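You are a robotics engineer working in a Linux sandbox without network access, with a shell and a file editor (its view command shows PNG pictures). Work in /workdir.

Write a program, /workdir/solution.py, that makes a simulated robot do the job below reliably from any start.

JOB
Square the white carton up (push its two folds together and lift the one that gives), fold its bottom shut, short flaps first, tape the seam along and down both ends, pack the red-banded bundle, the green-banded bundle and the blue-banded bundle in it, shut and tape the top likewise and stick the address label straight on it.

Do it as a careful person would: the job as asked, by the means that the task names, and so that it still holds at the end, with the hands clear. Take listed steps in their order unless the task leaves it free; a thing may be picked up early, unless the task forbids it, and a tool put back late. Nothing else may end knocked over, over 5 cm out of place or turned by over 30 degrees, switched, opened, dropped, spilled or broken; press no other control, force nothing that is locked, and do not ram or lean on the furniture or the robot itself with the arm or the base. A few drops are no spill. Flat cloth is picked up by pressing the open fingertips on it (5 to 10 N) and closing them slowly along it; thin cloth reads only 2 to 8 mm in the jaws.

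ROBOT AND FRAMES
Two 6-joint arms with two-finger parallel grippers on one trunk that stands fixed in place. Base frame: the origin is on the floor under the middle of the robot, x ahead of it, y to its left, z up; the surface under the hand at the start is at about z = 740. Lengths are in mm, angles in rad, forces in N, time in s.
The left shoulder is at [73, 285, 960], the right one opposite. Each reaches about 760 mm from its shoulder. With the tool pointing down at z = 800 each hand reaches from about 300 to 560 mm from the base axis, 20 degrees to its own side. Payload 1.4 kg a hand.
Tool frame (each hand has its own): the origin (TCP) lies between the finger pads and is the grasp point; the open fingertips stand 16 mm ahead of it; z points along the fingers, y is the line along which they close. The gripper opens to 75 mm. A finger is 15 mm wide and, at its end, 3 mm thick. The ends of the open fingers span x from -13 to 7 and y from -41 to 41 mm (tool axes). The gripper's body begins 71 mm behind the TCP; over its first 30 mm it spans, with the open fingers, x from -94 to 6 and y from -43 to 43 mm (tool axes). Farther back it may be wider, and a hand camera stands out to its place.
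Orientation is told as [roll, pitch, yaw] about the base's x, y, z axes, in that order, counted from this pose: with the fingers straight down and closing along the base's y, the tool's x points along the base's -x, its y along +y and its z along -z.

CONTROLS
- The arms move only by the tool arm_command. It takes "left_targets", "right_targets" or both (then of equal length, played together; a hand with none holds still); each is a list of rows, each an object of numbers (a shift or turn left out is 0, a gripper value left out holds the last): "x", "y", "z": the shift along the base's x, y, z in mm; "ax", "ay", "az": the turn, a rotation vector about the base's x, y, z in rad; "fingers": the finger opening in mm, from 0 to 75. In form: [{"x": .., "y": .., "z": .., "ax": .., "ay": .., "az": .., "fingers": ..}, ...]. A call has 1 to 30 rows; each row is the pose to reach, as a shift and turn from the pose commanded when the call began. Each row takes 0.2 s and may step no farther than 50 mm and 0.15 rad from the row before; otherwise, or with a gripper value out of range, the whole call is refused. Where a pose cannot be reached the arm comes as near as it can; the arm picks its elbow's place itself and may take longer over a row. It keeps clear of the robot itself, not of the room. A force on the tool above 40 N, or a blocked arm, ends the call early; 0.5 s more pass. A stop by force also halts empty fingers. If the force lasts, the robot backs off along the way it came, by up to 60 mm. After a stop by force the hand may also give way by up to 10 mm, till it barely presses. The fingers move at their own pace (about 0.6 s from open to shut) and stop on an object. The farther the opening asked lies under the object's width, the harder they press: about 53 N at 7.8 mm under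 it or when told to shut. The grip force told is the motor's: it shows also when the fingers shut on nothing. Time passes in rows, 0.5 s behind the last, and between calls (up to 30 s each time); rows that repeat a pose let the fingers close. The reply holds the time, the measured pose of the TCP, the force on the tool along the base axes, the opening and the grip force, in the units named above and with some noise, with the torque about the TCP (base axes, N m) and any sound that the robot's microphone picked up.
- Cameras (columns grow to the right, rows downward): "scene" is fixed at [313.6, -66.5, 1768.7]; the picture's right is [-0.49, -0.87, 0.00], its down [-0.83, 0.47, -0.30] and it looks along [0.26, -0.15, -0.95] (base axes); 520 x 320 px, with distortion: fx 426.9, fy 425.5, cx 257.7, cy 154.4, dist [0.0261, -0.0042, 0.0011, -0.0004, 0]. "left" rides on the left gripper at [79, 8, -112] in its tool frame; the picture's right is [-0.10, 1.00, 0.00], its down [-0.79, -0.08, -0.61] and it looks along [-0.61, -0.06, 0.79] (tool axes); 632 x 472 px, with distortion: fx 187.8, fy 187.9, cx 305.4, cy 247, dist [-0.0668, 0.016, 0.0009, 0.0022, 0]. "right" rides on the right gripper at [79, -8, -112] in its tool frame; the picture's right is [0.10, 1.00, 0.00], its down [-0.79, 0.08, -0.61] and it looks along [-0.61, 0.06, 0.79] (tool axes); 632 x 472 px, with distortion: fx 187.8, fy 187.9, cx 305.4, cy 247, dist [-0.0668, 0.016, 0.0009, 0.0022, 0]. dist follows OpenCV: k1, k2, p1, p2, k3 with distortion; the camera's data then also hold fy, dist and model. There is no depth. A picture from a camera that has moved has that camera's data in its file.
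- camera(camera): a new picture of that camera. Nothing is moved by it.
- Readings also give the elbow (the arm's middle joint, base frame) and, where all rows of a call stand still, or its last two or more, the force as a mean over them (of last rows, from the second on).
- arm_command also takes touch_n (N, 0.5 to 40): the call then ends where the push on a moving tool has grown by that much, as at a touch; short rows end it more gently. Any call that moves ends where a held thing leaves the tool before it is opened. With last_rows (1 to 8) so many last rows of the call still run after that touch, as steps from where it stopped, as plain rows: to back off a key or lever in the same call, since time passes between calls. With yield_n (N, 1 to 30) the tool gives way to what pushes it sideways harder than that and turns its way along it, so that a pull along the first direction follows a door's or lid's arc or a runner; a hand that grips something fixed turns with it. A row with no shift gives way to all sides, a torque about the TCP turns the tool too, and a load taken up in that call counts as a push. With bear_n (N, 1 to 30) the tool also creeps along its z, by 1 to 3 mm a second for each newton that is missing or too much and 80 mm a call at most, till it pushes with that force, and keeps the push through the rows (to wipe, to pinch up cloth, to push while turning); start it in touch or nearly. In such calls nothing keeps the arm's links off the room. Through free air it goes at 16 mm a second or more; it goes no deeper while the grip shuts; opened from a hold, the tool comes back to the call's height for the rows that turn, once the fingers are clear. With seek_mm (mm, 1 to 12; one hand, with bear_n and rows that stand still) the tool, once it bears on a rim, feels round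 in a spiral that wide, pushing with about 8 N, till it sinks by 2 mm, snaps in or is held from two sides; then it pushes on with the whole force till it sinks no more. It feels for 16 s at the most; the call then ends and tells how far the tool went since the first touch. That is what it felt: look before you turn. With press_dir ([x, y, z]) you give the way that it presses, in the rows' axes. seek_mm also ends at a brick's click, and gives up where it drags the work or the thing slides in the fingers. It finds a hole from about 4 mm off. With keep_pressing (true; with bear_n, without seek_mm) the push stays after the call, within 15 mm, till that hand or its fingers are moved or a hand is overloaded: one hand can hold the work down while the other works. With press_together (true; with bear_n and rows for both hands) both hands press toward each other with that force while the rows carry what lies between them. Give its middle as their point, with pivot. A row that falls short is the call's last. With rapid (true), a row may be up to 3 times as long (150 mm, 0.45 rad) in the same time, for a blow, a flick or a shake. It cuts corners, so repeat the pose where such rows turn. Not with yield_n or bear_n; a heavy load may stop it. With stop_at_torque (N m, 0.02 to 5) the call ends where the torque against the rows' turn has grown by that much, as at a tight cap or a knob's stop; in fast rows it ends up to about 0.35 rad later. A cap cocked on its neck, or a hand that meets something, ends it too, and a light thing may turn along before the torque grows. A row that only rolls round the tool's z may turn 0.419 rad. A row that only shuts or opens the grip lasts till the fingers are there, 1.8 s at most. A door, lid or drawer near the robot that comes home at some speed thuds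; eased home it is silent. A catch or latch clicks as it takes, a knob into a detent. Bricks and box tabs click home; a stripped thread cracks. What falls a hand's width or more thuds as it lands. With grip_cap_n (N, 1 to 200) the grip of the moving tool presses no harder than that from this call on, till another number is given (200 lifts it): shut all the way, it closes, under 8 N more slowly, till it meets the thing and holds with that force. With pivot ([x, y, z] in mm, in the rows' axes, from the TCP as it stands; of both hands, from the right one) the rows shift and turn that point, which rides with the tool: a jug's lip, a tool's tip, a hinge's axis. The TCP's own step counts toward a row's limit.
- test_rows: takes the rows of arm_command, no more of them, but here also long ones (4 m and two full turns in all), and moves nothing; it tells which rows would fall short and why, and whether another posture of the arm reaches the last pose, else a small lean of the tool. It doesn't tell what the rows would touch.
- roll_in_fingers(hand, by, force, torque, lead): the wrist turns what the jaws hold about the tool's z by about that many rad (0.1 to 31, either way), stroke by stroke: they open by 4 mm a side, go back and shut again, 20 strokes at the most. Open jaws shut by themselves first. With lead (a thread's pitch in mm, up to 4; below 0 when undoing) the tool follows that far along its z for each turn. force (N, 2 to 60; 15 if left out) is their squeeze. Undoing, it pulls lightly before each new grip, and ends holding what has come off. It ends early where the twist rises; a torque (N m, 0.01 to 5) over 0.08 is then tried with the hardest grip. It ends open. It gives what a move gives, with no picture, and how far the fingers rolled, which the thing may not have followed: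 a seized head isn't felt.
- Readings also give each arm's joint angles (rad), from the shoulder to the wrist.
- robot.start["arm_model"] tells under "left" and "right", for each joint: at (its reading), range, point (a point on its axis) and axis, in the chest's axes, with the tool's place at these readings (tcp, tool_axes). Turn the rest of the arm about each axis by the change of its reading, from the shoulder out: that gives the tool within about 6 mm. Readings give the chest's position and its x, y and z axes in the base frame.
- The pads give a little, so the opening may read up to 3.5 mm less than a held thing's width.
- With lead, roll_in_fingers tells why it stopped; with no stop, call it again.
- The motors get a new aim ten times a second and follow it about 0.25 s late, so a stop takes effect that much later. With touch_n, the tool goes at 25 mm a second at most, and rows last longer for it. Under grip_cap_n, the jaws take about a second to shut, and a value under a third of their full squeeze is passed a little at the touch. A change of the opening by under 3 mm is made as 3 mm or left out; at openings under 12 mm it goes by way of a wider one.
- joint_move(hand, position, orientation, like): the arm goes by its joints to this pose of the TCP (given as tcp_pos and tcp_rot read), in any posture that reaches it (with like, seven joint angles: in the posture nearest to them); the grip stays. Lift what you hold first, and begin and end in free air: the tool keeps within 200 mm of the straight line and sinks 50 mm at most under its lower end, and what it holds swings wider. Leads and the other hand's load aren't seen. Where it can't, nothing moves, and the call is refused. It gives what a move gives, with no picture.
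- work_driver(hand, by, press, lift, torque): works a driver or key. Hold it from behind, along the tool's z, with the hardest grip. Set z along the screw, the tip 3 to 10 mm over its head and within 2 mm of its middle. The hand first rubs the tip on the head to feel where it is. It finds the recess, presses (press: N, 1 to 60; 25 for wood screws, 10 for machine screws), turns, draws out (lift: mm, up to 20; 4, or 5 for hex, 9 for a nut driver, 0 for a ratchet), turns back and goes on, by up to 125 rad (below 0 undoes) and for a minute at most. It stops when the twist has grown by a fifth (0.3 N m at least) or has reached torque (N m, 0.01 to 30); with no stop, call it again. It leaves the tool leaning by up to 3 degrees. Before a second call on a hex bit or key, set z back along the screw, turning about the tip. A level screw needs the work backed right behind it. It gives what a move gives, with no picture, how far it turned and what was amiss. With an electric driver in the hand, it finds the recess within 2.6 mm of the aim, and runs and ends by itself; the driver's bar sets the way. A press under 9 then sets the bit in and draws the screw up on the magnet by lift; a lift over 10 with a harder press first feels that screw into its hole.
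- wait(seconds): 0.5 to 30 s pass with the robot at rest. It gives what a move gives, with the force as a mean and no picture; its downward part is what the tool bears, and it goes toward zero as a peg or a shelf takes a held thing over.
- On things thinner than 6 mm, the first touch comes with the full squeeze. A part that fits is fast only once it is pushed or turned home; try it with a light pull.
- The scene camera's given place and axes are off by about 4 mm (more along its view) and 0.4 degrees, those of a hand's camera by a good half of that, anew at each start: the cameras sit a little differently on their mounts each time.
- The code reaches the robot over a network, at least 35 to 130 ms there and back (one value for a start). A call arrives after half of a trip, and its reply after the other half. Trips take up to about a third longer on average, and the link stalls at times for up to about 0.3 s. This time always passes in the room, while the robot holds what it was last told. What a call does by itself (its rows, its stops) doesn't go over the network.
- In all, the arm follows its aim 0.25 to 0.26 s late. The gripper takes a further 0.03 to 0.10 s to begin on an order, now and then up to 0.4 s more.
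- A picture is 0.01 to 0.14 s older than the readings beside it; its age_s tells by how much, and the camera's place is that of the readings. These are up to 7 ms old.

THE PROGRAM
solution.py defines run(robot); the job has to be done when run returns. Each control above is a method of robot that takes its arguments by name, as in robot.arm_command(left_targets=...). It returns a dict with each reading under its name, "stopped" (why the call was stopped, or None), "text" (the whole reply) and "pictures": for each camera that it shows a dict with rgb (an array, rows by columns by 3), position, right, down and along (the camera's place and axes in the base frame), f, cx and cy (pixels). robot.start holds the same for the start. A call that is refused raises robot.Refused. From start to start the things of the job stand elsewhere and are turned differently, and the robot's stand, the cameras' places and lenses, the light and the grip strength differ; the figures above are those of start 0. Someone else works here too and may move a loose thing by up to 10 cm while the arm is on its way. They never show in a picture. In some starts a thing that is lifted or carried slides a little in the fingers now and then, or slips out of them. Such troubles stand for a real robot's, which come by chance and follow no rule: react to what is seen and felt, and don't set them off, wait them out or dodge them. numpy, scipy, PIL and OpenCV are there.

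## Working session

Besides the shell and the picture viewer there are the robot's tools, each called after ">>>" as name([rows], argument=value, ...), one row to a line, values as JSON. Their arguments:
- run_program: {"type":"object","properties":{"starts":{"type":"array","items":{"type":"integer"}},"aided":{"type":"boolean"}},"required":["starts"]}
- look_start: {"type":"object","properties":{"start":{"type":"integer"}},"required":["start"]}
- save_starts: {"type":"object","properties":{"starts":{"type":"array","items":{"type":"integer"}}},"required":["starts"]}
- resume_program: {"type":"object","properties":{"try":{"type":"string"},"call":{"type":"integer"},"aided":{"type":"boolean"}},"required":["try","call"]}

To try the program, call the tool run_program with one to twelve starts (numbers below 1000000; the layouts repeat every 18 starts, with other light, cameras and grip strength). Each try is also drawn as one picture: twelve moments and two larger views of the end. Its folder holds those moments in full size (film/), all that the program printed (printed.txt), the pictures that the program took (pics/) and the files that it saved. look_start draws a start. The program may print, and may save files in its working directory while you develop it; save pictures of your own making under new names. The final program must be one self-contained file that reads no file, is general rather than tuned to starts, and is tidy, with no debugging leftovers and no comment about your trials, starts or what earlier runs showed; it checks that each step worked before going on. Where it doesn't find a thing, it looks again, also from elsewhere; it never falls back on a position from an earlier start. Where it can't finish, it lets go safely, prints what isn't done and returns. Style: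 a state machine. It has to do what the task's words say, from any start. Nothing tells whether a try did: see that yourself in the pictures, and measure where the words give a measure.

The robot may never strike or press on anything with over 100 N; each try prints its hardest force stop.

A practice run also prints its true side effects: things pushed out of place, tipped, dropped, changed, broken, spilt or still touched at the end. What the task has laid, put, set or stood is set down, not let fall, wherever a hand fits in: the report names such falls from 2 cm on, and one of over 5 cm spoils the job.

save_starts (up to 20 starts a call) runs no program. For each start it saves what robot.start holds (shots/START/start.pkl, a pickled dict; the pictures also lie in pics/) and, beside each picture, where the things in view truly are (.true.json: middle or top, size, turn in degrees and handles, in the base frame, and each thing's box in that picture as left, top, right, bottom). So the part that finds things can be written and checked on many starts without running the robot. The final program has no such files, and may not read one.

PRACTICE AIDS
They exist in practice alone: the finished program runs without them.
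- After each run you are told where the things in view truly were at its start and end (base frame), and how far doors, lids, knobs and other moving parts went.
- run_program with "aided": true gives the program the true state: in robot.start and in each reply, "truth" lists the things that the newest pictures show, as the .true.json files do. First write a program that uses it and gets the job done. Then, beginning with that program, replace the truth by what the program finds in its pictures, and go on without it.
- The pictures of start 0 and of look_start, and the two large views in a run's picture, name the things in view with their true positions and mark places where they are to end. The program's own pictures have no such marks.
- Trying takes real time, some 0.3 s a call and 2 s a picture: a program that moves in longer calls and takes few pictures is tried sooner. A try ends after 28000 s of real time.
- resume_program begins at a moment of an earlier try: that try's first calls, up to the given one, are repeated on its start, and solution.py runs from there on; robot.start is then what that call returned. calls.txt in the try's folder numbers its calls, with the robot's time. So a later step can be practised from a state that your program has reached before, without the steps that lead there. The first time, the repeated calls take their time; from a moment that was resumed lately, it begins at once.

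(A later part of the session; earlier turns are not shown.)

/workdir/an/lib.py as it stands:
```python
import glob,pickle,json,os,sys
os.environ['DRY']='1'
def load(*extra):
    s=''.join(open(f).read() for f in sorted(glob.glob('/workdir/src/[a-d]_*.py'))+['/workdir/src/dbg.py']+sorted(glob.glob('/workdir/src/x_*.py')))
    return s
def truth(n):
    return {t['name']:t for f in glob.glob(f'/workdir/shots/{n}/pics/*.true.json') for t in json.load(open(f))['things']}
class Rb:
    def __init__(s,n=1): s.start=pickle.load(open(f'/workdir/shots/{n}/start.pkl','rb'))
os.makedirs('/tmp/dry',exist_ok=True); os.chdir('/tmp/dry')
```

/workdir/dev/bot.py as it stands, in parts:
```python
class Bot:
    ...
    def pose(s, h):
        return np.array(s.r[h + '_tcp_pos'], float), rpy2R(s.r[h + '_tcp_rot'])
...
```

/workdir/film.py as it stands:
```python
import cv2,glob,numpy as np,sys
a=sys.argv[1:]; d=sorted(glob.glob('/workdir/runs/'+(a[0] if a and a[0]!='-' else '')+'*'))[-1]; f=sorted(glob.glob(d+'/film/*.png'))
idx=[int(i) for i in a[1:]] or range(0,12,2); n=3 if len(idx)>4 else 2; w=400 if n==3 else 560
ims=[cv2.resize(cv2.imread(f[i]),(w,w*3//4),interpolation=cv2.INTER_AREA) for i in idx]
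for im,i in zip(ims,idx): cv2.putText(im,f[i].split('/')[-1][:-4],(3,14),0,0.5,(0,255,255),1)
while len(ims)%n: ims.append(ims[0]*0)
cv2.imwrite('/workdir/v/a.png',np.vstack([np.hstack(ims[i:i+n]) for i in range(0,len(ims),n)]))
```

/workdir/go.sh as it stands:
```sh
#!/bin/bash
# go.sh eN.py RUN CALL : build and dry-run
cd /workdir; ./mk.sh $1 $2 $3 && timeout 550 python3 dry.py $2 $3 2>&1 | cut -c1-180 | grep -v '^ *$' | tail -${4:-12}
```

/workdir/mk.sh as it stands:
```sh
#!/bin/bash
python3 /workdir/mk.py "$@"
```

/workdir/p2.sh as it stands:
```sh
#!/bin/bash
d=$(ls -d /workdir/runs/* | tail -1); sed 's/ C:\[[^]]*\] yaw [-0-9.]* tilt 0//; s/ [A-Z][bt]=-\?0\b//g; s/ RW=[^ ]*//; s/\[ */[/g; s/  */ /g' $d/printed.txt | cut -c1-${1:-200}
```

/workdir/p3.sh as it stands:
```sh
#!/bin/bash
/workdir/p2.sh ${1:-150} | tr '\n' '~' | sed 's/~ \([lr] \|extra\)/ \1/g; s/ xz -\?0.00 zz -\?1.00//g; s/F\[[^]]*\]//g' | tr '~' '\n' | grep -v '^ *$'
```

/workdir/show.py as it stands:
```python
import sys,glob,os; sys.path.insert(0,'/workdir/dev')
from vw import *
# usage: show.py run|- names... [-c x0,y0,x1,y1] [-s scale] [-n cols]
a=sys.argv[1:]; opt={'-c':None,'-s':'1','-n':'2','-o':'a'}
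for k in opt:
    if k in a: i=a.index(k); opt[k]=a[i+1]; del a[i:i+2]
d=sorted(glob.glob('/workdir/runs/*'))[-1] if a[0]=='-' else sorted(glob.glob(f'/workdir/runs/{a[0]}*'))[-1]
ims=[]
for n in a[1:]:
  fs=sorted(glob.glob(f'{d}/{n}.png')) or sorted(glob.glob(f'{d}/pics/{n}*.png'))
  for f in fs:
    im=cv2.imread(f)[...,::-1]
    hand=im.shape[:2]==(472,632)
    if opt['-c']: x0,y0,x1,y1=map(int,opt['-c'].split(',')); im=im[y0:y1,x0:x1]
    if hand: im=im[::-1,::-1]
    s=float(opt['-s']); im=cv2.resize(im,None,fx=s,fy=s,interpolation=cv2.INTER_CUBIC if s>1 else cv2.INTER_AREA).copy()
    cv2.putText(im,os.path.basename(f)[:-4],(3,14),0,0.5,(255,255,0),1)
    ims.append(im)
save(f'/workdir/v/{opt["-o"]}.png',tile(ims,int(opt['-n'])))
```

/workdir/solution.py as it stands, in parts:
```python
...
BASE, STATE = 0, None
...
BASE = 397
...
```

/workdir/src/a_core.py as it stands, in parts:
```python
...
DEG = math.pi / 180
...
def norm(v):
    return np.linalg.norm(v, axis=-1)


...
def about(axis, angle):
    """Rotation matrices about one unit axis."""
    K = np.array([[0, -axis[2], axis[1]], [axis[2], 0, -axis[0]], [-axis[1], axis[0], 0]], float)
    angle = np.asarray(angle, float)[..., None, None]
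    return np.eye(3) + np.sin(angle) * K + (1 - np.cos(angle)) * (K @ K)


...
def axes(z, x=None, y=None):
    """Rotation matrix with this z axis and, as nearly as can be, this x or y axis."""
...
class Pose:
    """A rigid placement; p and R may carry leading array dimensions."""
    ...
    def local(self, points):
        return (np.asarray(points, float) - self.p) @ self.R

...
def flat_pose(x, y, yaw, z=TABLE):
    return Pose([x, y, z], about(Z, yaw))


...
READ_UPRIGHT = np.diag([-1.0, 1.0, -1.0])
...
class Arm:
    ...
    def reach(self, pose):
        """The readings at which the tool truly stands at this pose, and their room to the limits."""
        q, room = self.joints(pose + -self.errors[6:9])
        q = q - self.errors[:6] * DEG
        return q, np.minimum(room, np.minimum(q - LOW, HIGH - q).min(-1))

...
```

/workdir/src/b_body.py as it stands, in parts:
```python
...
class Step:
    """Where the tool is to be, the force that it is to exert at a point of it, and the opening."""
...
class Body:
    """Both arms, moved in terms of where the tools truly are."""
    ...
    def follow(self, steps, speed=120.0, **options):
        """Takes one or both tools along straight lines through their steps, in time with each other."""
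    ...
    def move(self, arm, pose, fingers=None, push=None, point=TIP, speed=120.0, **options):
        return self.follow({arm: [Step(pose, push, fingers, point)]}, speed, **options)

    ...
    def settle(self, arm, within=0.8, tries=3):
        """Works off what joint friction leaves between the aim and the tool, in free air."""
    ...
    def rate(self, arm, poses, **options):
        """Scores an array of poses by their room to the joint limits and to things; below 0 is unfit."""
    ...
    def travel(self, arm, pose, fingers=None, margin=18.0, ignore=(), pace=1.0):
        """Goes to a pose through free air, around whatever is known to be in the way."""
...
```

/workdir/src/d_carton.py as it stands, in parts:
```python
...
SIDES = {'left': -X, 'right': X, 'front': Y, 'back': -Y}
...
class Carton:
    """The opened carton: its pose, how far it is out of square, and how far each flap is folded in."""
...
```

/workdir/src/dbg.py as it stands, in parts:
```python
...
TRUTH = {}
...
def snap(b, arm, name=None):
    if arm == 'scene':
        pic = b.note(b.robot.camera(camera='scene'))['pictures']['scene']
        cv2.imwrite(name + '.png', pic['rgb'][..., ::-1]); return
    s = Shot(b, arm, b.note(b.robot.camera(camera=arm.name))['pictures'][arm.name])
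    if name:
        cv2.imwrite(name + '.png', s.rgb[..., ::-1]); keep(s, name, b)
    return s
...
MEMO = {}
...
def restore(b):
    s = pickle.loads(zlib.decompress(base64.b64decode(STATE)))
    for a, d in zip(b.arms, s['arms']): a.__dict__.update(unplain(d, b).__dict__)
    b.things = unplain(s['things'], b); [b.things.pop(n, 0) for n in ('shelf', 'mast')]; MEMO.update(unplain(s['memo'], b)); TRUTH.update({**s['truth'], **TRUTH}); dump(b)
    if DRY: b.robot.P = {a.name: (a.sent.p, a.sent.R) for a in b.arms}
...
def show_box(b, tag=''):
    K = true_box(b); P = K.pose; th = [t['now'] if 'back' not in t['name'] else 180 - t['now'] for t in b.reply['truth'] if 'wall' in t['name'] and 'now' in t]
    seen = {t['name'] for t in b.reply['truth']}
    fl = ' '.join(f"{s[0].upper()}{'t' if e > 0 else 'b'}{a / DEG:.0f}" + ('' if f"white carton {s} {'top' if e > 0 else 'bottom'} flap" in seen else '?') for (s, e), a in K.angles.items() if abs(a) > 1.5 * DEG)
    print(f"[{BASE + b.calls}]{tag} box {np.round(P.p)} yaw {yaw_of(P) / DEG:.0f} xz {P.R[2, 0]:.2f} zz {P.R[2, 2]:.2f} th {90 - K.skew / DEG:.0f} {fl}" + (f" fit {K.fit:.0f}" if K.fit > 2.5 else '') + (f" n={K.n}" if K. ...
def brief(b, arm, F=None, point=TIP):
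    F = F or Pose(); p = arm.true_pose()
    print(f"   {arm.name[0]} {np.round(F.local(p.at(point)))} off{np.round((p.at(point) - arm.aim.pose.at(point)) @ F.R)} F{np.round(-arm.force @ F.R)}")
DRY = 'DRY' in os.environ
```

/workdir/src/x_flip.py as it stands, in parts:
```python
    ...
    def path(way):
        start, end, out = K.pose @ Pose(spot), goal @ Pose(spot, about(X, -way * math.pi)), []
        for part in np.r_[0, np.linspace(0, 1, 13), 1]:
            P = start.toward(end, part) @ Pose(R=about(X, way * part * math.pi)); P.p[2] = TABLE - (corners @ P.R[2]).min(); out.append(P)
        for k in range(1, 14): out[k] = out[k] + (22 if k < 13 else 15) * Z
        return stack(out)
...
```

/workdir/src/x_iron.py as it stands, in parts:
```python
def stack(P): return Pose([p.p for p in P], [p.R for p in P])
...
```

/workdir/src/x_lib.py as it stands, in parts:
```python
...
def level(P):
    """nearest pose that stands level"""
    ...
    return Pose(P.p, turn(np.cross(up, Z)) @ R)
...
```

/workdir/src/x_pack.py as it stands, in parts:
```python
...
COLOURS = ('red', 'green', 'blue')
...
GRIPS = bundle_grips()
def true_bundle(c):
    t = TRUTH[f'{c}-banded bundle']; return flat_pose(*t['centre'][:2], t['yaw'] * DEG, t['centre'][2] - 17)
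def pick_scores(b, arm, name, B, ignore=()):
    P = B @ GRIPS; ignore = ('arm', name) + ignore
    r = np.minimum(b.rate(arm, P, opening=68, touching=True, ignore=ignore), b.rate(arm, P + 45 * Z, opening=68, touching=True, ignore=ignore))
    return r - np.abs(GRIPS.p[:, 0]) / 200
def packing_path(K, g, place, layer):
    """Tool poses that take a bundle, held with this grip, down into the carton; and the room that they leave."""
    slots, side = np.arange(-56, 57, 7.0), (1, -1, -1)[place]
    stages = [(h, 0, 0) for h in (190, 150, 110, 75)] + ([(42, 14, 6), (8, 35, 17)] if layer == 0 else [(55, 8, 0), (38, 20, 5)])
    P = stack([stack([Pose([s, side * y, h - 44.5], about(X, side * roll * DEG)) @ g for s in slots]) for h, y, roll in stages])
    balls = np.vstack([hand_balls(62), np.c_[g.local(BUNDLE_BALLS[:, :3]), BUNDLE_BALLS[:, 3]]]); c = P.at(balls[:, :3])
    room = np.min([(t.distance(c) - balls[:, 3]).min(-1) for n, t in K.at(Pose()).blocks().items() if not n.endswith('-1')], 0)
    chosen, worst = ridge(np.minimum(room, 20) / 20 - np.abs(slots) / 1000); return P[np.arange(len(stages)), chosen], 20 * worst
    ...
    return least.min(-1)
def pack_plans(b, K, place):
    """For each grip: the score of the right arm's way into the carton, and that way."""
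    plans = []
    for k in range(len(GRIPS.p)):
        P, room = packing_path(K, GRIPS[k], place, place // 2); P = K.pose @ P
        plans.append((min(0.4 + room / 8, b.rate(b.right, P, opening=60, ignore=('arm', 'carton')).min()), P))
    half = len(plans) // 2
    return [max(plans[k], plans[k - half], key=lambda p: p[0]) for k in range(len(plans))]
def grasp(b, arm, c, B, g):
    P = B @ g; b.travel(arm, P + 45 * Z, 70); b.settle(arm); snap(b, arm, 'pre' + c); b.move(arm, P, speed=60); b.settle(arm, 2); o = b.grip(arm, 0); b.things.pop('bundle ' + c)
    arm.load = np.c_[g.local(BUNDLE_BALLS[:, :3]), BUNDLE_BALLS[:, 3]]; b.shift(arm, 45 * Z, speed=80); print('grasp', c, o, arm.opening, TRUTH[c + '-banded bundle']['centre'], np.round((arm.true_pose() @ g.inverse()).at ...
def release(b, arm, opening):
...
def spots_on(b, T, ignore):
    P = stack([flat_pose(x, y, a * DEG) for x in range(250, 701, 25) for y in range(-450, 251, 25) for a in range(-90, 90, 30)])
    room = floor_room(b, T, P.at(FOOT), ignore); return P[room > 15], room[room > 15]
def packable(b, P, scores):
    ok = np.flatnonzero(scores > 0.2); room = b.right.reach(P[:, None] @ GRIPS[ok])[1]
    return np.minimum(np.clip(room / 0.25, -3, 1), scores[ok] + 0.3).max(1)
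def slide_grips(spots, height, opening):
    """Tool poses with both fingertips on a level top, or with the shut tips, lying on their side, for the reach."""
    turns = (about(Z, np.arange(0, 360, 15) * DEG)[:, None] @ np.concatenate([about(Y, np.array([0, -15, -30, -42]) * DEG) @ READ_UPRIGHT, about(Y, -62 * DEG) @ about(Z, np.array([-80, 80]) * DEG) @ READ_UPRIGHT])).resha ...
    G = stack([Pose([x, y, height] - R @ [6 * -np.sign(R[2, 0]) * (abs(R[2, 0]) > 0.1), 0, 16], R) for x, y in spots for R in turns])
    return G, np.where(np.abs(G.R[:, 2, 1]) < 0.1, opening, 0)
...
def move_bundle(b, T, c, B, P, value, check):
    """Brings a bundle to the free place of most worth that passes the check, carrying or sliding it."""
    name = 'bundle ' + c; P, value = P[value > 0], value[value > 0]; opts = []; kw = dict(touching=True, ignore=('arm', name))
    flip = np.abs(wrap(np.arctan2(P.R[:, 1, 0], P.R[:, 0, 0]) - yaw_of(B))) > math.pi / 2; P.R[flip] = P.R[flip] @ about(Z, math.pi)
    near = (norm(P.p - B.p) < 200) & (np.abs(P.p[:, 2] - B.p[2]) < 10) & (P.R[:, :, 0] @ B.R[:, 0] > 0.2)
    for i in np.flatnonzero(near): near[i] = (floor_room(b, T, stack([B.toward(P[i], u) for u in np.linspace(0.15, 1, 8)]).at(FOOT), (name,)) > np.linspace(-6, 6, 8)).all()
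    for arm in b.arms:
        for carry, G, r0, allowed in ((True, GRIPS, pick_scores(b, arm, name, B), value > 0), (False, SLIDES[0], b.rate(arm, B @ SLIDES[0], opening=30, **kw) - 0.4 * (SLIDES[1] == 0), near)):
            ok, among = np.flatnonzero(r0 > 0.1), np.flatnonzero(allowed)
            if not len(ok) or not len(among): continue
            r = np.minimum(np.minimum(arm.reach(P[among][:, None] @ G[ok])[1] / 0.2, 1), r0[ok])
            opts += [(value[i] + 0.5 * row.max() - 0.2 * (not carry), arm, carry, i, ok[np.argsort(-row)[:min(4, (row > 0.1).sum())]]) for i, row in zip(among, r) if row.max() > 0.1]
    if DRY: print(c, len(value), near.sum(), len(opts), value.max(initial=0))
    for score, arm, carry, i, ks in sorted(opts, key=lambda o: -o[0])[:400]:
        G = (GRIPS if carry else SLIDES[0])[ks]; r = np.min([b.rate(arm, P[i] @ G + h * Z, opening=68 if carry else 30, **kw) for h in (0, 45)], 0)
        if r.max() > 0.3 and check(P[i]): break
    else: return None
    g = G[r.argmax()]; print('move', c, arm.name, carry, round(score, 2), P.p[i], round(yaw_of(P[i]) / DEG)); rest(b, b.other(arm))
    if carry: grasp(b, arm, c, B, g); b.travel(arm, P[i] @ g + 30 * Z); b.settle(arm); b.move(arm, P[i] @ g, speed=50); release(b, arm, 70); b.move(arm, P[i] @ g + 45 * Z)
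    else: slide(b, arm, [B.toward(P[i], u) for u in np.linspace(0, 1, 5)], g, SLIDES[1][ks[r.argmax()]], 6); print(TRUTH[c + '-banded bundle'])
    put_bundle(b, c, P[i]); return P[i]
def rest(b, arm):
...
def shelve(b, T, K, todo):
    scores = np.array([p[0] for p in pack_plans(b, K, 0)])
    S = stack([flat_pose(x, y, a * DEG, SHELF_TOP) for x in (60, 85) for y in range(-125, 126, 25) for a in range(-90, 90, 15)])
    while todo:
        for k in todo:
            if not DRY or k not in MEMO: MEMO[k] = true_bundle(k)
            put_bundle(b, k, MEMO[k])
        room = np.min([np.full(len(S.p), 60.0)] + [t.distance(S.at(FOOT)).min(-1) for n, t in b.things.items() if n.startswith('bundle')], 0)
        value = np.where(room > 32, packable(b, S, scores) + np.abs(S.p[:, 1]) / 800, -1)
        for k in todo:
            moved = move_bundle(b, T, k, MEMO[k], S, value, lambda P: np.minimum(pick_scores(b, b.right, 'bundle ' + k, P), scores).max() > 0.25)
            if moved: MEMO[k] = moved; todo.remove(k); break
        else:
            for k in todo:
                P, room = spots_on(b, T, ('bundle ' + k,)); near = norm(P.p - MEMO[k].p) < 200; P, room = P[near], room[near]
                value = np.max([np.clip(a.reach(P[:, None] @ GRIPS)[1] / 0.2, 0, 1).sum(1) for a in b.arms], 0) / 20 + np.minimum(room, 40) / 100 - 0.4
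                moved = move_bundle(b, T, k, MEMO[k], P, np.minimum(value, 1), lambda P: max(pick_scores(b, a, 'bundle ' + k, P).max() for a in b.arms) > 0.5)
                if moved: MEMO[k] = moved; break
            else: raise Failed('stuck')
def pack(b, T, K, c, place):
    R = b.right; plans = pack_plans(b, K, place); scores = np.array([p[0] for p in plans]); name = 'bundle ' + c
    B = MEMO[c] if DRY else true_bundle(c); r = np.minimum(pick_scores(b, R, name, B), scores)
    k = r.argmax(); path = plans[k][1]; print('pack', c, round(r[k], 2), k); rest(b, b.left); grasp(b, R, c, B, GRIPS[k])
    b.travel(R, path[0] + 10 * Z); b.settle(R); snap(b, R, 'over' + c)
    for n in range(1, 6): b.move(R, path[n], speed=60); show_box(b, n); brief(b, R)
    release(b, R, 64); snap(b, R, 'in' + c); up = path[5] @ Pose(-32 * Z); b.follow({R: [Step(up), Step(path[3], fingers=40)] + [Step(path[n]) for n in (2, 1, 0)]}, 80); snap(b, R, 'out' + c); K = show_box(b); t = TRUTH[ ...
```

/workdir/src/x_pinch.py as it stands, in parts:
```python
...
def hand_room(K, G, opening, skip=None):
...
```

```bash
cd /workdir; python3 - <<'E'
s=open('src/x_pack.py').read()
a=s.index('def packing_path'); z=s.index('FOOT =')
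s=s[:a]+'''PACK_GRIP = Pose([12, 0, 23], about(Y, 20 * DEG) @ READ_UPRIGHT)
PACK_GRIPS = stack([PACK_GRIP, Pose(R=about(Z, math.pi)) @ PACK_GRIP])
def packing_path(K, place):
    """Tool poses that take a bundle down into the carton: to its far end, its near end, or on top of those two."""
    t = K.pose.R[:, 0] * np.sign(K.pose.R[1, 0]); F = Pose(K.pose.p - 44.5 * Z, axes(Z, x=t)); end = (1, -1, 1)[place]
    stages = [(30, 186, 16), (32, 150, 11), (40, 100, 7)] + [[(50, 45, 6), (54, 3, 6)], [(50, 50, 6), (50, 3, 6)], [(34, 65, 6), (30, 37, 6)]][place]
    return stack([F @ Pose([end * s, -10, h], about(X, -roll * DEG)) @ PACK_GRIPS[int(end > 0)] for s, h, roll in stages])
'''+s[z:]
a=s.index('def pack_plans'); z=s.index('def grasp')
s=s[:a]+s[z:]
a=s.index('def packable'); z=s.index('def slide_grips')
s=s[:a]+'''def packable(b, P):
    return np.minimum(*[np.clip(b.right.reach(P[:, None] @ PACK_GRIPS + h * Z)[1] / 0.25, -3, 1) for h in (0, 60)]).max(1)
'''+s[z:]
s=s.replace("def pick_scores(b, arm, name, B, ignore=()):\n    P = B @ GRIPS;","def pick_scores(b, arm, name, B, ignore=(), GRIPS=GRIPS):\n    P = B @ GRIPS;")
s=s.replace("    scores = np.array([p[0] for p in pack_plans(b, K, 0)])\n","")
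s=s.replace("packable(b, S, scores)","packable(b, S)").replace("np.minimum(pick_scores(b, b.right, 'bundle ' + k, P), scores).max() > 0.25","pick_scores(b, b.right, 'bundle ' + k, P, (), PACK_GRIPS).max() > 0.4")
a=s.index('def pack(')
s=s[:a]+'''def pack(b, T, K, c, place):
    R = b.right; name = 'bundle ' + c; B = MEMO[c] if DRY else true_bundle(c); r = pick_scores(b, R, name, B, (), PACK_GRIPS); path = packing_path(K, place)
    print('pack', c, r, b.rate(R, path, opening=60, ignore=('arm', 'carton')), hand_room(K, path, 70)); rest(b, b.left); grasp(b, R, c, B, PACK_GRIPS[r.argmax()])
    b.travel(R, path[0] + 6 * Z, margin=10); b.settle(R); snap(b, R, 'over' + c); K = show_box(b); K.pose = level(K.pose); path = packing_path(K, place)
    for n in range(1, 5): b.move(R, path[n], speed=60); show_box(b, n); brief(b, R)
    release(b, R, 70); snap(b, R, 'in' + c); b.follow({R: [Step(path[n]) for n in (3, 2, 1, 0)]}, 80); snap(b, R, 'out' + c); K = show_box(b); t = TRUTH[c + '-banded bundle']; print(K.pose.local(t['centre']), t['yaw'], t['tilt']); K.pose = level(K.pose); return K
'''
open('src/x_pack.py','w').write(s)
E
cat > src/e57.py <<'E'
def run(robot):
    b = Body(robot); restore(b); L, R = b.left, b.right; T = flat_pose(627, 207, math.atan2(-0.702, -0.712))
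    for n in list(b.things):
        if 'banded' in n: del b.things[n]
    K = show_box(b); K.pose = level(K.pose); rest(b, L); rest(b, R); snap(b, 'scene', 's0')
    shelve(b, T, K, list(COLOURS))
    for place, c in enumerate(COLOURS): K = pack(b, T, K, c, place)
    rest(b, R); snap(b, 'scene', 's1'); show_box(b); print(' ' * 2500)
E
./go.sh e57.py 072 305 190 | cut -c1-170 | grep -v '^   [lr] \|box'
```

```text
state of call 303
red 4 0 4 1.0
red 70 59 142 1.0
move red left True 0.96 [575.  50. 740.] 150
grasp red 0.0 0.0 [722.0, 73.0, 757.0] [575.  50. 802.]
red 4 0 4 1.0
red 70 59 142 1.0
move red left True 0.96 [575.  50. 740.] 150
grasp red 0.0 0.0 [722.0, 73.0, 757.0] [575.  50. 802.]
red 4 0 4 1.0
red 70 59 142 1.0
move red left True 0.96 [575.  50. 740.] 150
grasp red 0.0 0.0 [722.0, 73.0, 757.0] [575.  50. 802.]
red 4 0 4 1.0
red 70 59 142 1.0
move red left True 0.96 [575.  50. 740.] 150
grasp red 0.0 0.0 [722.0, 73.0, 757.0] [575.  50. 802.]
red 4 0 4 1.0
red 70 59 142 1.0
move red left True 0.96 [575.  50. 740.] 150
grasp red 0.0 0.0 [722.0, 73.0, 757.0] [575.  50. 802.]
red 4 0 4 1.0
red 70 59 142 1.0
move red left True 0.96 [575.  50. 740.] 150
grasp red 0.0 0.0 [722.0, 73.0, 757.0] [575.  50. 802.]
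red 4 0 4 1.0
red 70 59 142 1.0
move red left True 0.96 [575.  50. 740.] 150
grasp red 0.0 0.0 [722.0, 73.0, 757.0] [575.  50. 802.]
red 4 0 4 1.0
red 70 59 142 1.0
move red left True 0.96 [575.  50. 740.] 150
grasp red 0.0 0.0 [722.0, 73.0, 757.0] [575.  50. 802.]
red 4 0 4 1.0
red 70 59 142 1.0
move red left True 0.96 [575.  50. 740.] 150
grasp red 0.0 0.0 [722.0, 73.0, 757.0] [575.  50. 802.]
red 4 0 4 1.0
red 70 59 142 1.0
move red left True 0.96 [575.  50. 740.] 150
grasp red 0.0 0.0 [722.0, 73.0, 757.0] [575.  50. 802.]
red 4 0 4 1.0
red 70 59 142 1.0
move red left True 0.96 [575.  50. 740.] 150
grasp red 0.0 0.0 [722.0, 73.0, 757.0] [575.  50. 802.]
red 4 0 4 1.0
red 70 59 142 1.0
move red left True 0.96 [575.  50. 740.] 150
grasp red 0.0 0.0 [722.0, 73.0, 757.0] [575.  50. 802.]
red 4 0 4 1.0
red 70 59 142 1.0
move red left True 0.96 [575.  50. 740.] 150
grasp red 0.0 0.0 [722.0, 73.0, 757.0] [575.  50. 802.]
red 4 0 4 1.0
red 70 59 142 1.0
move red left True 0.96 [575.  50. 740.] 150
grasp red 0.0 0.0 [722.0, 73.0, 757.0] [575.  50. 802.]
red 4 0 4 1.0
red 70 59 142 1.0
move red left True 0.96 [575.  50. 740.] 150
grasp red 0.0 0.0 [722.0, 73.0, 757.0] [575.  50. 802.]
red 4 0 4 1.0
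red 70 59 142 1.0
move red left True 0.96 [575.  50. 740.] 150
grasp red 0.0 0.0 [722.0, 73.0, 757.0] [575.  50. 802.]
red 4 0 4 1.0
red 70 59 142 1.0
move red left True 0.96 [575.  50. 740.] 150
grasp red 0.0 0.0 [722.0, 73.0, 757.0] [575.  50. 802.]
red 4 0 4 1.0
red 70 59 142 1.0
move red left True 0.96 [575.  50. 740.] 150
grasp red 0.0 0.0 [722.0, 73.0, 757.0] [575.  50. 802.]
red 4 0 4 1.0
red 70 59 142 1.0
move red left True 0.96 [575.  50. 740.] 150
grasp red 0.0 0.0 [722.0, 73.0, 757.0] [575.  50. 802.]
red 4 0 4 1.0
red 70 59 142 1.0
move red left True 0.96 [575.  50. 740.] 150
grasp red 0.0 0.0 [722.0, 73.0, 757.0] [575.  50. 802.]
red 4 0 4 1.0
red 70 59 142 1.0
move red left True 0.96 [575.  50. 740.] 150
grasp red 0.0 0.0 [722.0, 73.0, 757.0] [575.  50. 802.]
red 4 0 4 1.0
red 70 59 142 1.0
move red left True 0.96 [575.  50. 740.] 150
grasp red 0.0 0.0 [722.0, 73.0, 757.0] [575.  50. 802.]
red 4 0 4 1.0
red 70 59 142 1.0
move red left True 0.96 [575.  50. 740.] 150
grasp red 0.0 0.0 [722.0, 73.0, 757.0] [575.  50. 802.]
red 4 0 4 1.0
red 70 59 142 1.0
move red left True 0.96 [575.  50. 740.] 150
grasp red 0.0 0.0 [722.0, 73.0, 757.0] [575.  50. 802.]
red 4 0 4 1.0
red 70 59 142 1.0
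move red left True 0.96 [575.  50. 740.] 150
grasp red 0.0 0.0 [722.0, 73.0, 757.0] [575.  50. 802.]
red 4 0 4 1.0
red 70 59 142 1.0
move red left True 0.96 [575.  50. 740.] 150
grasp red 0.0 0.0 [722.0, 73.0, 757.0] [575.  50. 802.]
red 4 0 4 1.0
red 70 59 142 1.0
move red left True 0.96 [575.  50. 740.] 150
grasp red 0.0 0.0 [722.0, 73.0, 757.0] [575.  50. 802.]
red 4 0 4 1.0
red 70 59 142 1.0
move red left True 0.96 [575.  50. 740.] 150
grasp red 0.0 0.0 [722.0, 73.0, 757.0] [575.  50. 802.]
red 4 0 4 1.0
red 70 59 142 1.0
move red left True 0.96 [575.  50. 740.] 150
grasp red 0.0 0.0 [722.0, 73.0, 757.0] [575.  50. 802.]
red 4 0 4 1.0
red 70 59 142 1.0
move red left True 0.96 [575.  50. 740.] 150
grasp red 0.0 0.0 [722.0, 73.0, 757.0] [575.  50. 802.]
red 4 0 4 1.0
red 70 59 142 1.0
move red left True 0.96 [575.  50. 740.] 150
grasp red 0.0 0.0 [722.0, 73.0, 757.0] [575.  50. 802.]
red 4 0 4 1.0
red 70 59 142 1.0
move red left True 0.96 [575.  50. 740.] 150
grasp red 0.0 0.0 [722.0, 73.0, 757.0] [575.  50. 802.]
red 4 0 4 1.0
red 70 59 142 1.0
move red left True 0.96 [575.  50. 740.] 150
grasp red 0.0 0.0 [722.0, 73.0, 757.0] [575.  50. 802.]
red 4 0 4 1.0
red 70 59 142 1.0
move red left True 0.96 [575.  50. 740.] 150
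grasp red 0.0 0.0 [722.0, 73.0, 757.0] [575.  50. 802.]
red 4 0 4 1.0
red 70 59 142 1.0
move red left True 0.96 [575.  50. 740.] 150
grasp red 0.0 0.0 [722.0, 73.0, 757.0] [575.  50. 802.]
red 4 0 4 1.0
red 70 59 142 1.0
move red left True 0.96 [575.  50. 740.] 150
grasp red 0.0 0.0 [722.0, 73.0, 757.0] [575.  50. 802.]
red 4 0 4 1.0
red 70 59 142 1.0
move red left True 0.96 [575.  50. 740.] 150
grasp red 0.0 0.0 [722.0, 73.0, 757.0] [575.  50. 802.]
red 4 0 4 1.0
red 70 59 142 1.0
move red left True 0.96 [575.  50. 740.] 150
grasp red 0.0 0.0 [722.0, 73.0, 757.0] [575.  50. 802.]
red 4 0 4 1.0
red 70 59 142 1.0
move red left True 0.96 [575.  50. 740.] 150
grasp red 0.0 0.0 [722.0, 73.0, 757.0] [575.  50. 802.]
red 4 0 4 1.0
red 70 59 142 1.0
move red left True 0.96 [575.  50. 740.] 150
grasp red 0.0 0.0 [722.0, 73.0, 757.0] [575.  50. 802.]
red 4 0 4 1.0
red 70 59 142 1.0
move red left True 0.96 [575.  50. 740.] 150
grasp red 0.0 0.0 [722.0, 73.0, 757.0] [575.  50. 802.]
red 4 0 4 1.0
red 70 59 142 1.0
move red left True 0.96 [575.  50. 740.] 150
grasp red 0.0 0.0 [722.0, 73.0, 757.0] [575.  50. 802.]
red 4 0 4 1.0
red 70 59 142 1.0
move red left True 0.96 [575.  50. 740.] 150
grasp red 0.0 0.0 [722.0, 73.0, 757.0] [575.  50. 802.]
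red 4 0 4 1.0
red 70 59 142 1.0
move red left True 0.96 [575.  50. 740.] 150
grasp red 0.0 0.0 [722.0, 73.0, 757.0] [575.  50. 802.]
red 4 0 4 1.0
red 70 59 142 1.0
move red left True 0.96 [575.  50. 740.] 150
grasp red 0.0 0.0 [722.0, 73.0, 757.0] [575.  50. 802.]
red 4 0 4 1.0
red 70 59 142 1.0
move red left True 0.96 [575.  50. 740.] 150
grasp red 0.0 0.0 [722.0, 73.0, 757.0] [575.  50. 802.]
red 4 0 4 1.0
red 70 59 142 1.0
move red left True 0.96 [575.  50. 740.] 150
grasp red 0.0 0.0 [722.0, 73.0, 757.0] [575.  50. 802.]
red 4 0 4 1.0
red 
```

```bash
cd /workdir; cat > an/pk.py <<'E'
exec(open('/workdir/an/lib.py').read()); exec(load())
b=Body(Rb(1))
for y in (-125,-60,0,60,125):
    S=stack([flat_pose(75,y,a*DEG,856) for a in range(-90,90,15)]); print(y,packable(b,S),np.array([pick_scores(b,b.right,'x',S[i],(),PACK_GRIPS).max() for i in range(12)]))
K=Carton(flat_pose(445,-140,-90*DEG,793.5),0,{(s,-1):math.pi/2 for s in SIDES})
for place in range(3):
    path=packing_path(K,place); print(b.right.reach(path)[1],hand_room(K,path,70)); print(b.right.reach(path)[0][[0,4]])
E
python3 an/pk.py
```

```text
-125 [0.55 0.58 0.66 1.   1.   1.   1.   1.   1.   1.   0.61 0.56] [0.06 0.06 0.06 0.06 0.24 0.63 0.72 0.63 0.24 0.06 0.06 0.06]
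-60 [0.24 0.29 0.42 0.83 1.   1.   1.   1.   1.   0.51 0.35 0.26] [ 0.06  0.06 -0.27  0.06  0.24  0.63  0.72  0.63  0.24  0.06  0.06  0.06]
0 [-0.3  -0.22 -0.03  0.31  1.    1.    1.    1.    1.    0.13 -0.12 -0.27] [-0.2  -0.06  0.06  0.06  0.24  0.63  0.72  0.63  0.24  0.06  0.06 -0.14]
60 [-1.58 -1.35 -0.94 -0.02  1.    1.    1.    1.    0.83 -0.42 -1.08 -1.45] [-2.06 -1.77 -1.18 -0.09  0.24  0.63  0.72  0.63  0.15 -0.67 -1.39 -1.9 ]
125 [-3.   -2.83 -1.52 -0.25  0.96  1.    0.64  1.    0.64 -0.59 -1.87 -3.  ] [-6.98 -4.77 -2.59 -0.48  0.24  0.63  0.72 -0.41 -1.79 -1.04 -3.18 -5.36]
[0.26 0.26 0.24 0.22 0.21] [40.32 18.66  8.48  7.51  6.88]
[[0.22 0.26 1.77 0.77 1.29 1.8 ]
 [0.27 0.71 1.85 0.39 1.26 1.85]]
[0.27 0.28 0.38 0.53 0.66] [40.32 18.66  8.48  7.51  6.88]
[[ 0.6   0.61  1.24  1.27  2.01 -0.92]
 [ 0.53  0.92  1.45  0.87  1.92 -1.01]]
[0.26 0.26 0.24 0.26 0.27] [40.32 18.66  8.48  7.51  5.07]
[[0.22 0.26 1.77 0.77 1.29 1.8 ]
 [0.21 0.62 1.85 0.5  1.25 1.79]]
```

```bash
cd /workdir; python3 - <<'E'
s=open('src/x_pack.py').read()
s=s.replace("for x in (60, 85) for y in range(-125, 126, 25) for a in range(-90, 90, 15)","for x in (60, 85) for y in (-105, -10, 85) for a in (-15, 0, 15)").replace("room > 32","room > 15").replace(" + np.abs(S.p[:, 1]) / 800","")
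s=s.replace("    while todo:\n","    for _ in range(8):\n        if not todo: return\n")
open('src/x_pack.py','w').write(s)
E
./go.sh e57.py 072 305 90 | cut -c1-170 | grep -v '^   [lr] \|box' | tail -30
```

```text
grasp blue 0.0 0.0 [664.0, 22.0, 757.0] [575.  50. 802.]
red 12 0 0 1.0
blue 12 0 11 1.0
red 7 1 0 0.26056833230441445
blue 48 40 101 1.0
move blue left True 0.96 [575.  50. 740.] 150
grasp blue 0.0 0.0 [664.0, 22.0, 757.0] [575.  50. 802.]
red 12 0 0 1.0
blue 12 0 11 1.0
red 7 1 0 0.26056833230441445
blue 48 40 101 1.0
move blue left True 0.96 [575.  50. 740.] 150
grasp blue 0.0 0.0 [664.0, 22.0, 757.0] [575.  50. 802.]
pack red [-37.58 -57.16] [1.   1.   1.   1.   0.51] [39.94 17.92  7.01  7.31  5.8 ]
Traceback (most recent call last):
  File "/workdir/dry.py", line 45, in <module>
    runpy.run_path('/workdir/solution.py')['run'](Mock(st))
    ~~~~~~~~~~~~~~~~~~~~~~~~~~~~~~~~~~~~~~~~~~~~~^^^^^^^^^^
  File "/workdir/solution.py", line 1302, in run
    for place, c in enumerate(COLOURS): K = pack(b, T, K, c, place)
                                            ~~~~^^^^^^^^^^^^^^^^^^^
  File "/workdir/solution.py", line 1243, in pack
    print('pack', c, r, b.rate(R, path, opening=60, ignore=('arm', 'carton')), hand_room(K, path, 70)); rest(b, b.left); grasp(b, R, c, B, PACK_GRIPS[r.argmax()])
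                                                                                                                         ~~~~~^^^^^^^^^^^^^^^^^^^^^^^^^^^^^^^^^^^^
  File "/workdir/solution.py", line 1179, in grasp
    P = B @ g; b.travel(arm, P + 45 * Z, 70); b.settle(arm); snap(b, arm, 'pre' + c); b.move(arm, P, speed=60); b.settle(arm, 2); o = b.grip(arm, 0); b.things.pop('bundle
               ~~~~~~~~^^^^^^^^^^^^^^^^^^^^^
  File "/workdir/solution.py", line 522, in travel
    raise Failed(f'the {arm.name} arm cannot reach {np.round(pose.p)}')
<run_path>.Failed: the right arm cannot reach [713.  81. 808.]
```

```bash
cd /workdir; python3 - <<'E'
s=open('src/x_pack.py').read()
a=s.index("    flip = np.abs(wrap"); z=s.index("    near = (norm(P.p - B.p) < 200)")
s=s[:a]+"    P, value = Pose(np.vstack([P.p, P.p]), np.vstack([P.R, P.R @ about(Z, math.pi)])), np.r_[value, value]\n"+s[z:]
open('src/x_pack.py','w').write(s)
E
./go.sh e57.py 072 305 90 | cut -c1-170 | grep -v '^   [lr] \|box' | tail -30
```

```text
red 36 0 0 1.0
green 36 0 36 1.0
move green left True 1.27 [  60. -105.  856.] 180
grasp green 0.0 0.0 [615.0, 103.0, 757.0] [615. 103. 802.]
red 24 0 0 1.0
blue 24 0 0 1.0
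red 14 0 0 0.4107776996201066
blue 120 28 25 1.0
move blue left False 0.71 [575.  75. 740.] -150
{'name': 'blue-banded bundle', 'centre': [664.0, 22.0, 757.0], 'size': [98.0, 55.0, 34.0], 'yaw': -132.0, 'tilt': 0, 'foot_top_z': [740.0, 774.0]}
red 24 0 0 1.0
blue 24 0 39 1.0
move blue left True 1.39 [ 60. -10. 856.] 0
grasp blue 0.0 0.0 [664.0, 22.0, 757.0] [575.  75. 802.]
red 12 0 0 1.0
red 112 47 28 0.45744794763356744
move red left False 0.49 [575.  50. 740.] 120
{'name': 'red-banded bundle', 'centre': [722.0, 73.0, 757.0], 'size': [98.0, 55.0, 34.0], 'yaw': 138.0, 'tilt': 0, 'foot_top_z': [740.0, 774.0]}
red 12 0 10 1.0
move red left True 1.45 [ 85.  85. 856.] 0
grasp red 0.0 0.0 [722.0, 73.0, 757.0] [575.  50. 802.]
pack red [ 0.9 -1.8] [1.   1.   1.   1.   0.51] [39.94 17.92  7.01  7.31  5.8 ]
grasp red 0.0 0.0 [722.0, 73.0, 757.0] [ 85.  85. 918.]
[-239.11  261.48  -35.27] 138.0 0
pack green [-0.53  0.6 ] [1.   1.   1.   1.   0.51] [39.94 17.92  7.01  7.2   7.27]
grasp green 0.0 0.0 [615.0, 103.0, 757.0] [  60. -105.  918.]
[-260.88  152.51  -35.72] 42.0 0
pack blue [ 0.6  -3.89] [1. 1. 1. 1. 1.] [39.94 17.92  7.01  6.86  5.15]
grasp blue 0.0 0.0 [664.0, 22.0, 757.0] [ 60. -10. 918.]
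[-183.84  207.53  -35.48] -132.0 0
```

>>> resume_program(try="072_start1", call=305, aided=true)

```text
start 1: the program crashed; ended at 553 s after 15 calls; force stops 0; side effects: bundle green is still touched; picture: runs/075_start1/film.png
truly, at the start (base frame, mm): red-banded bundle middle [689.0, 39.0, 757.0], turned 144.0 degrees; white carton inside top [359.0, -190.0, 818.0], turned -107.0 degrees; green-banded bundle middle [497.0, -15.0, 757.0], turned 33.0 degrees; blue-banded bundle middle [592.0, -75.0, 757.0], turned -135.0 degrees; address label middle [763.0, -82.0, 815.0], turned -155.0 degrees; white carton left bottom flap middle [331.0, -145.0, 748.0], turned to 0.0 degrees (shut 90.0, open 0.0); white carton front bottom flap middle [317.0, -177.0, 742.0], turned to 0.0 degrees (shut 90.0, open 0.0); white carton left wall middle [412.0, -169.0, 748.0], turned to 2.0 degrees (shut 90.0, open 0.0); white carton back bottom flap middle [274.0, -321.0, 751.0], turned to 0.0 degrees (shut 90.0, open 0.0); white carton back wall middle [359.0, -346.0, 751.0], turned to 178.0 degrees (shut 90.0, open 0.0); white carton left top flap middle [494.0, -193.0, 748.0], turned to 0.0 degrees (shut 90.0, open 0.0); white carton front top flap middle [487.0, -228.0, 742.0], turned to 0.0 degrees (shut 90.0, open 0.0); white carton back top flap middle [444.0, -372.0, 751.0], turned to 0.0 degrees (shut 90.0, open 0.0); red tape gun middle [199.0, -571.0, 769.0], turned -15.0 degrees; carton leaflet middle [647.0, -493.0, 873.0], turned -129.0 degrees
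truly, at the end (base frame, mm): white carton middle [520.0, -148.0, 792.0], turned -94.0 degrees; red-banded bundle middle [722.0, 73.0, 757.0], turned 138.0 degrees; white carton inside top [443.0, -142.0, 748.0], turned -94.0 degrees; green-banded bundle middle [615.0, 103.0, 757.0], turned 42.0 degrees; blue-banded bundle middle [664.0, 22.0, 757.0], turned -132.0 degrees; address label middle [763.0, -82.0, 815.0], turned -155.0 degrees; white carton left wall middle [452.0, -34.0, 793.0], turned to 87.4 degrees (shut 90.0, open 0.0); white carton left top flap middle [452.0, -35.0, 878.0], turned to 1.1 degrees (shut 90.0, open 0.0); white carton left bottom flap middle [450.0, -72.0, 746.0], turned to 89.7 degrees (shut 90.0, open 0.0); label feeder middle [774.0, -106.0, 777.0], turned -155.0 degrees; white carton front top flap middle [520.0, -148.0, 881.0], turned to 1.3 degrees (shut 90.0, open 0.0); white carton front bottom flap middle [482.0, -145.0, 742.0], turned to 89.9 degrees (shut 90.0, open 0.0); white carton back bottom flap middle [404.0, -146.0, 742.0], turned to 89.7 degrees (shut 90.0, open 0.0); white carton back wall middle [366.0, -143.0, 793.0], turned to 92.6 degrees (shut 90.0, open 0.0); white carton back top flap middle [367.0, -143.0, 882.0], turned to 0.6 degrees (shut 90.0, open 0.0); white carton right top flap middle [435.0, -257.0, 878.0], turned to 0.1 degrees (shut 90.0, open 0.0)
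truly, parts that move: white carton left bottom flap turns from 90 (shut) to 0 (open) degrees: 0 at the start, 0 to 89.7 on the way, 89.7 at the end; white carton front bottom flap turns from 90 (shut) to 0 (open) degrees: 0 at the start, 0 to 89.9 on the way, 89.9 at the end; white carton left wall turns from 90 (shut) to 0 (open) degrees: 2 at the start, 2 to 87.4 on the way, 87.4 at the end; white carton back bottom flap turns from 90 (shut) to 0 (open) degrees: 0 at the start, 0 to 89.7 on the way, 89.7 at the end; white carton back wall turns from 90 (shut) to 0 (open) degrees: 178 at the start, 92.6 to 178 on the way, 92.6 at the end; white carton left top flap turns from 90 (shut) to 0 (open) degrees: 0 at the start, 0 to 1.1 on the way, 1.1 at the end; white carton front top flap turns from 90 (shut) to 0 (open) degrees: 0 at the start, 0 to 1.3 on the way, 1.3 at the end; white carton back top flap turns from 90 (shut) to 0 (open) degrees: 0 at the start, 0 to 0.6 on the way, 0.6 at the end
[305] box [ 443. -146.  793.] yaw -94 xz -0.00 zz 1.00 th 87 Lb90 Rb90 Fb90 Bb90
move green left True 1.27 [  60. -105.  856.] 180
grasp green 0.0 0.0 [615.0, 103.0, 757.0] [604. 106. 781.]
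Traceback (most recent call last):
  File "solution.py", line 1301, in run
    shelve(b, T, K, list(COLOURS))
    ~~~~~~^^^^^^^^^^^^^^^^^^^^^^^^
  File "solution.py", line 1232, in shelve
    moved = move_bundle(b, T, k, MEMO[k], S, value, lambda P: pick_scores(b, b.right, 'bundle ' + k, P, (), PACK_GRIPS).max() > 0.4)
  File "solution.py", line 1216, in move_bundle
    if carry: grasp(b, arm, c, B, g); b.travel(arm, P[i] @ g + 30 * Z); b.settle(arm); b.move(arm, P[i] @ g, speed=50); release(b, arm, 70); b.move(arm, P[i] @ g + 45 * Z)
                                      ~~~~~~~~^^^^^^^^^^^^^^^^^^^^^^^^
  File "solution.py", line 533, in travel
    return self.play({arm: [(arm.order(q), fingers) for q in path]})
           ~~~~~~~~~^^^^^^^^^^^^^^^^^^^^^^^^^^^^^^^^^^^^^^^^^^^^^^^^
  File "solution.py", line 862, in g
    dump(self, False); r = f(self, *a, **k); dump(self); return r
                           ~^^^^^^^^^^^^^^^
  File "solution.py", line 358, in play
    reply = self.note(self.robot.arm_command(**targets, **options))
                      ~~~~~~~~~~~~~~~~~~~~~~^^^^^^^^^^^^^^^^^^^^^^
Refused: row 1 steps farther than a row can; nothing moved
```

```bash
cd /workdir; ./p3.sh | cut -c1-150 | sed 's/Lb90?* Rb90?* Fb90?* Bb90?*//; s/fit 3//'; tail -1 runs/075_start1/calls.txt
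```

```text
[305] box [443. -146. 793.] yaw -94 th 87 
move green left True 1.27 [60. -105. 856.] 180
grasp green 0.0 0.0 [615.0, 103.0, 757.0] [604. 106. 781.]
Traceback (most recent call last):
 File "solution.py", line 1301, in run
 shelve(b, T, K, list(COLOURS))
^^^^^^^^^^^^^^^^^^^^^^^^
 File "solution.py", line 1232, in shelve
 moved = move_bundle(b, T, k, MEMO[k], S, value, lambda P: pick_scores(b, b.right, 'bundle ' + k, P, (), PACK_GRIPS).max() > 0.4)
 File "solution.py", line 1216, in move_bundle
 if carry: grasp(b, arm, c, B, g); b.travel(arm, P[i] @ g + 30 * Z); b.settle(arm); b.move(arm, P[i] @ g, speed=50); release(b, arm, 70); b.move(arm, 
^^^^^^^^^^^^^^^^^^^^^^^^
 File "solution.py", line 533, in travel
 return self.play({arm: [(arm.order(q), fingers) for q in path]})
^^^^^^^^^^^^^^^^^^^^^^^^^^^^^^^^^^^^^^^^^^^^^^^^
 File "solution.py", line 862, in g
 dump(self, False); r = f(self, *a, **k); dump(self); return r
^^^^^^^^^^^^^^^
 File "solution.py", line 358, in play
 reply = self.note(self.robot.arm_command(**targets, **options))
^^^^^^^^^^^^^^^^^^^^^^
^^
Refused: row 1 steps farther than a row can; nothing moved
319 551.9 s arm_command
```

```bash
cd /workdir; cat > an/lg.py <<'E'
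import sys,glob,pickle,re,numpy as np
d=sorted(glob.glob(f'/workdir/runs/{sys.argv[1]}*'))[-1]; h=sys.argv[2]; a,z=int(sys.argv[3]),int(sys.argv[4])
m=re.findall(r'^BASE = (\d+)',open(d+'/solution.py').read(),re.M); base=int(m[-1]) if m else 0
f=open(d+'/log.pkl','rb'); i=base
while True:
    try: l=pickle.load(f)
    except EOFError: break
    if a<=i<=z and h+'_tcp_pos' in l: print(i,np.round(l[h+'_tcp_pos']),np.round(np.degrees(l[h+'_tcp_rot'])),'F',np.round(l[h+'_contact_force']),'o',l[h+'_opening'],l[h+'_grasp_force'],l.get('stopped') or '')
    i+=1
E
python3 an/lg.py 075 left 308 320; python3 film.py - 11; cp v/a.png v/b.png; python3 show.py - pregreen s0
```

```text
309 [626.  96. 822.] [ -7. -46.  49.] F [ 2. -1. -1.] o 69.9 0.1 
310 [629.  93. 830.] [-10. -46.  52.] F [ 7. -4. -2.] o 69.9 0.0 
311 [631.  91. 837.] [-11. -46.  53.] F [ 5. -3. -1.] o 69.9 0.0 
312 [628.  91. 830.] [-10. -46.  51.] F [ 3. -2. -1.] o 69.9 0.0 
314 [634.  88. 797.] [-12. -46.  53.] F [ 5. -4.  2.] o 69.9 0.0 
315 [634.  92. 796.] [-12. -47.  53.] F [ 8. -5.  4.] o 69.9 0.1 
316 [634.  91. 794.] [-11. -47.  53.] F [ 4. -2.  6.] o 69.9 0.0 
317 [631.  97. 791.] [ -8. -48.  51.] F [-3.  2. 10.] o 69.9 0.0 
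318 [633.  95. 791.] [-10. -48.  52.] F [-1.  1.  8.] o 0.0 40.8 
319 [610.  97. 795.] [ -2. -44.  46.] F [-4.  3. -0.] o 0.0 39.8 
```

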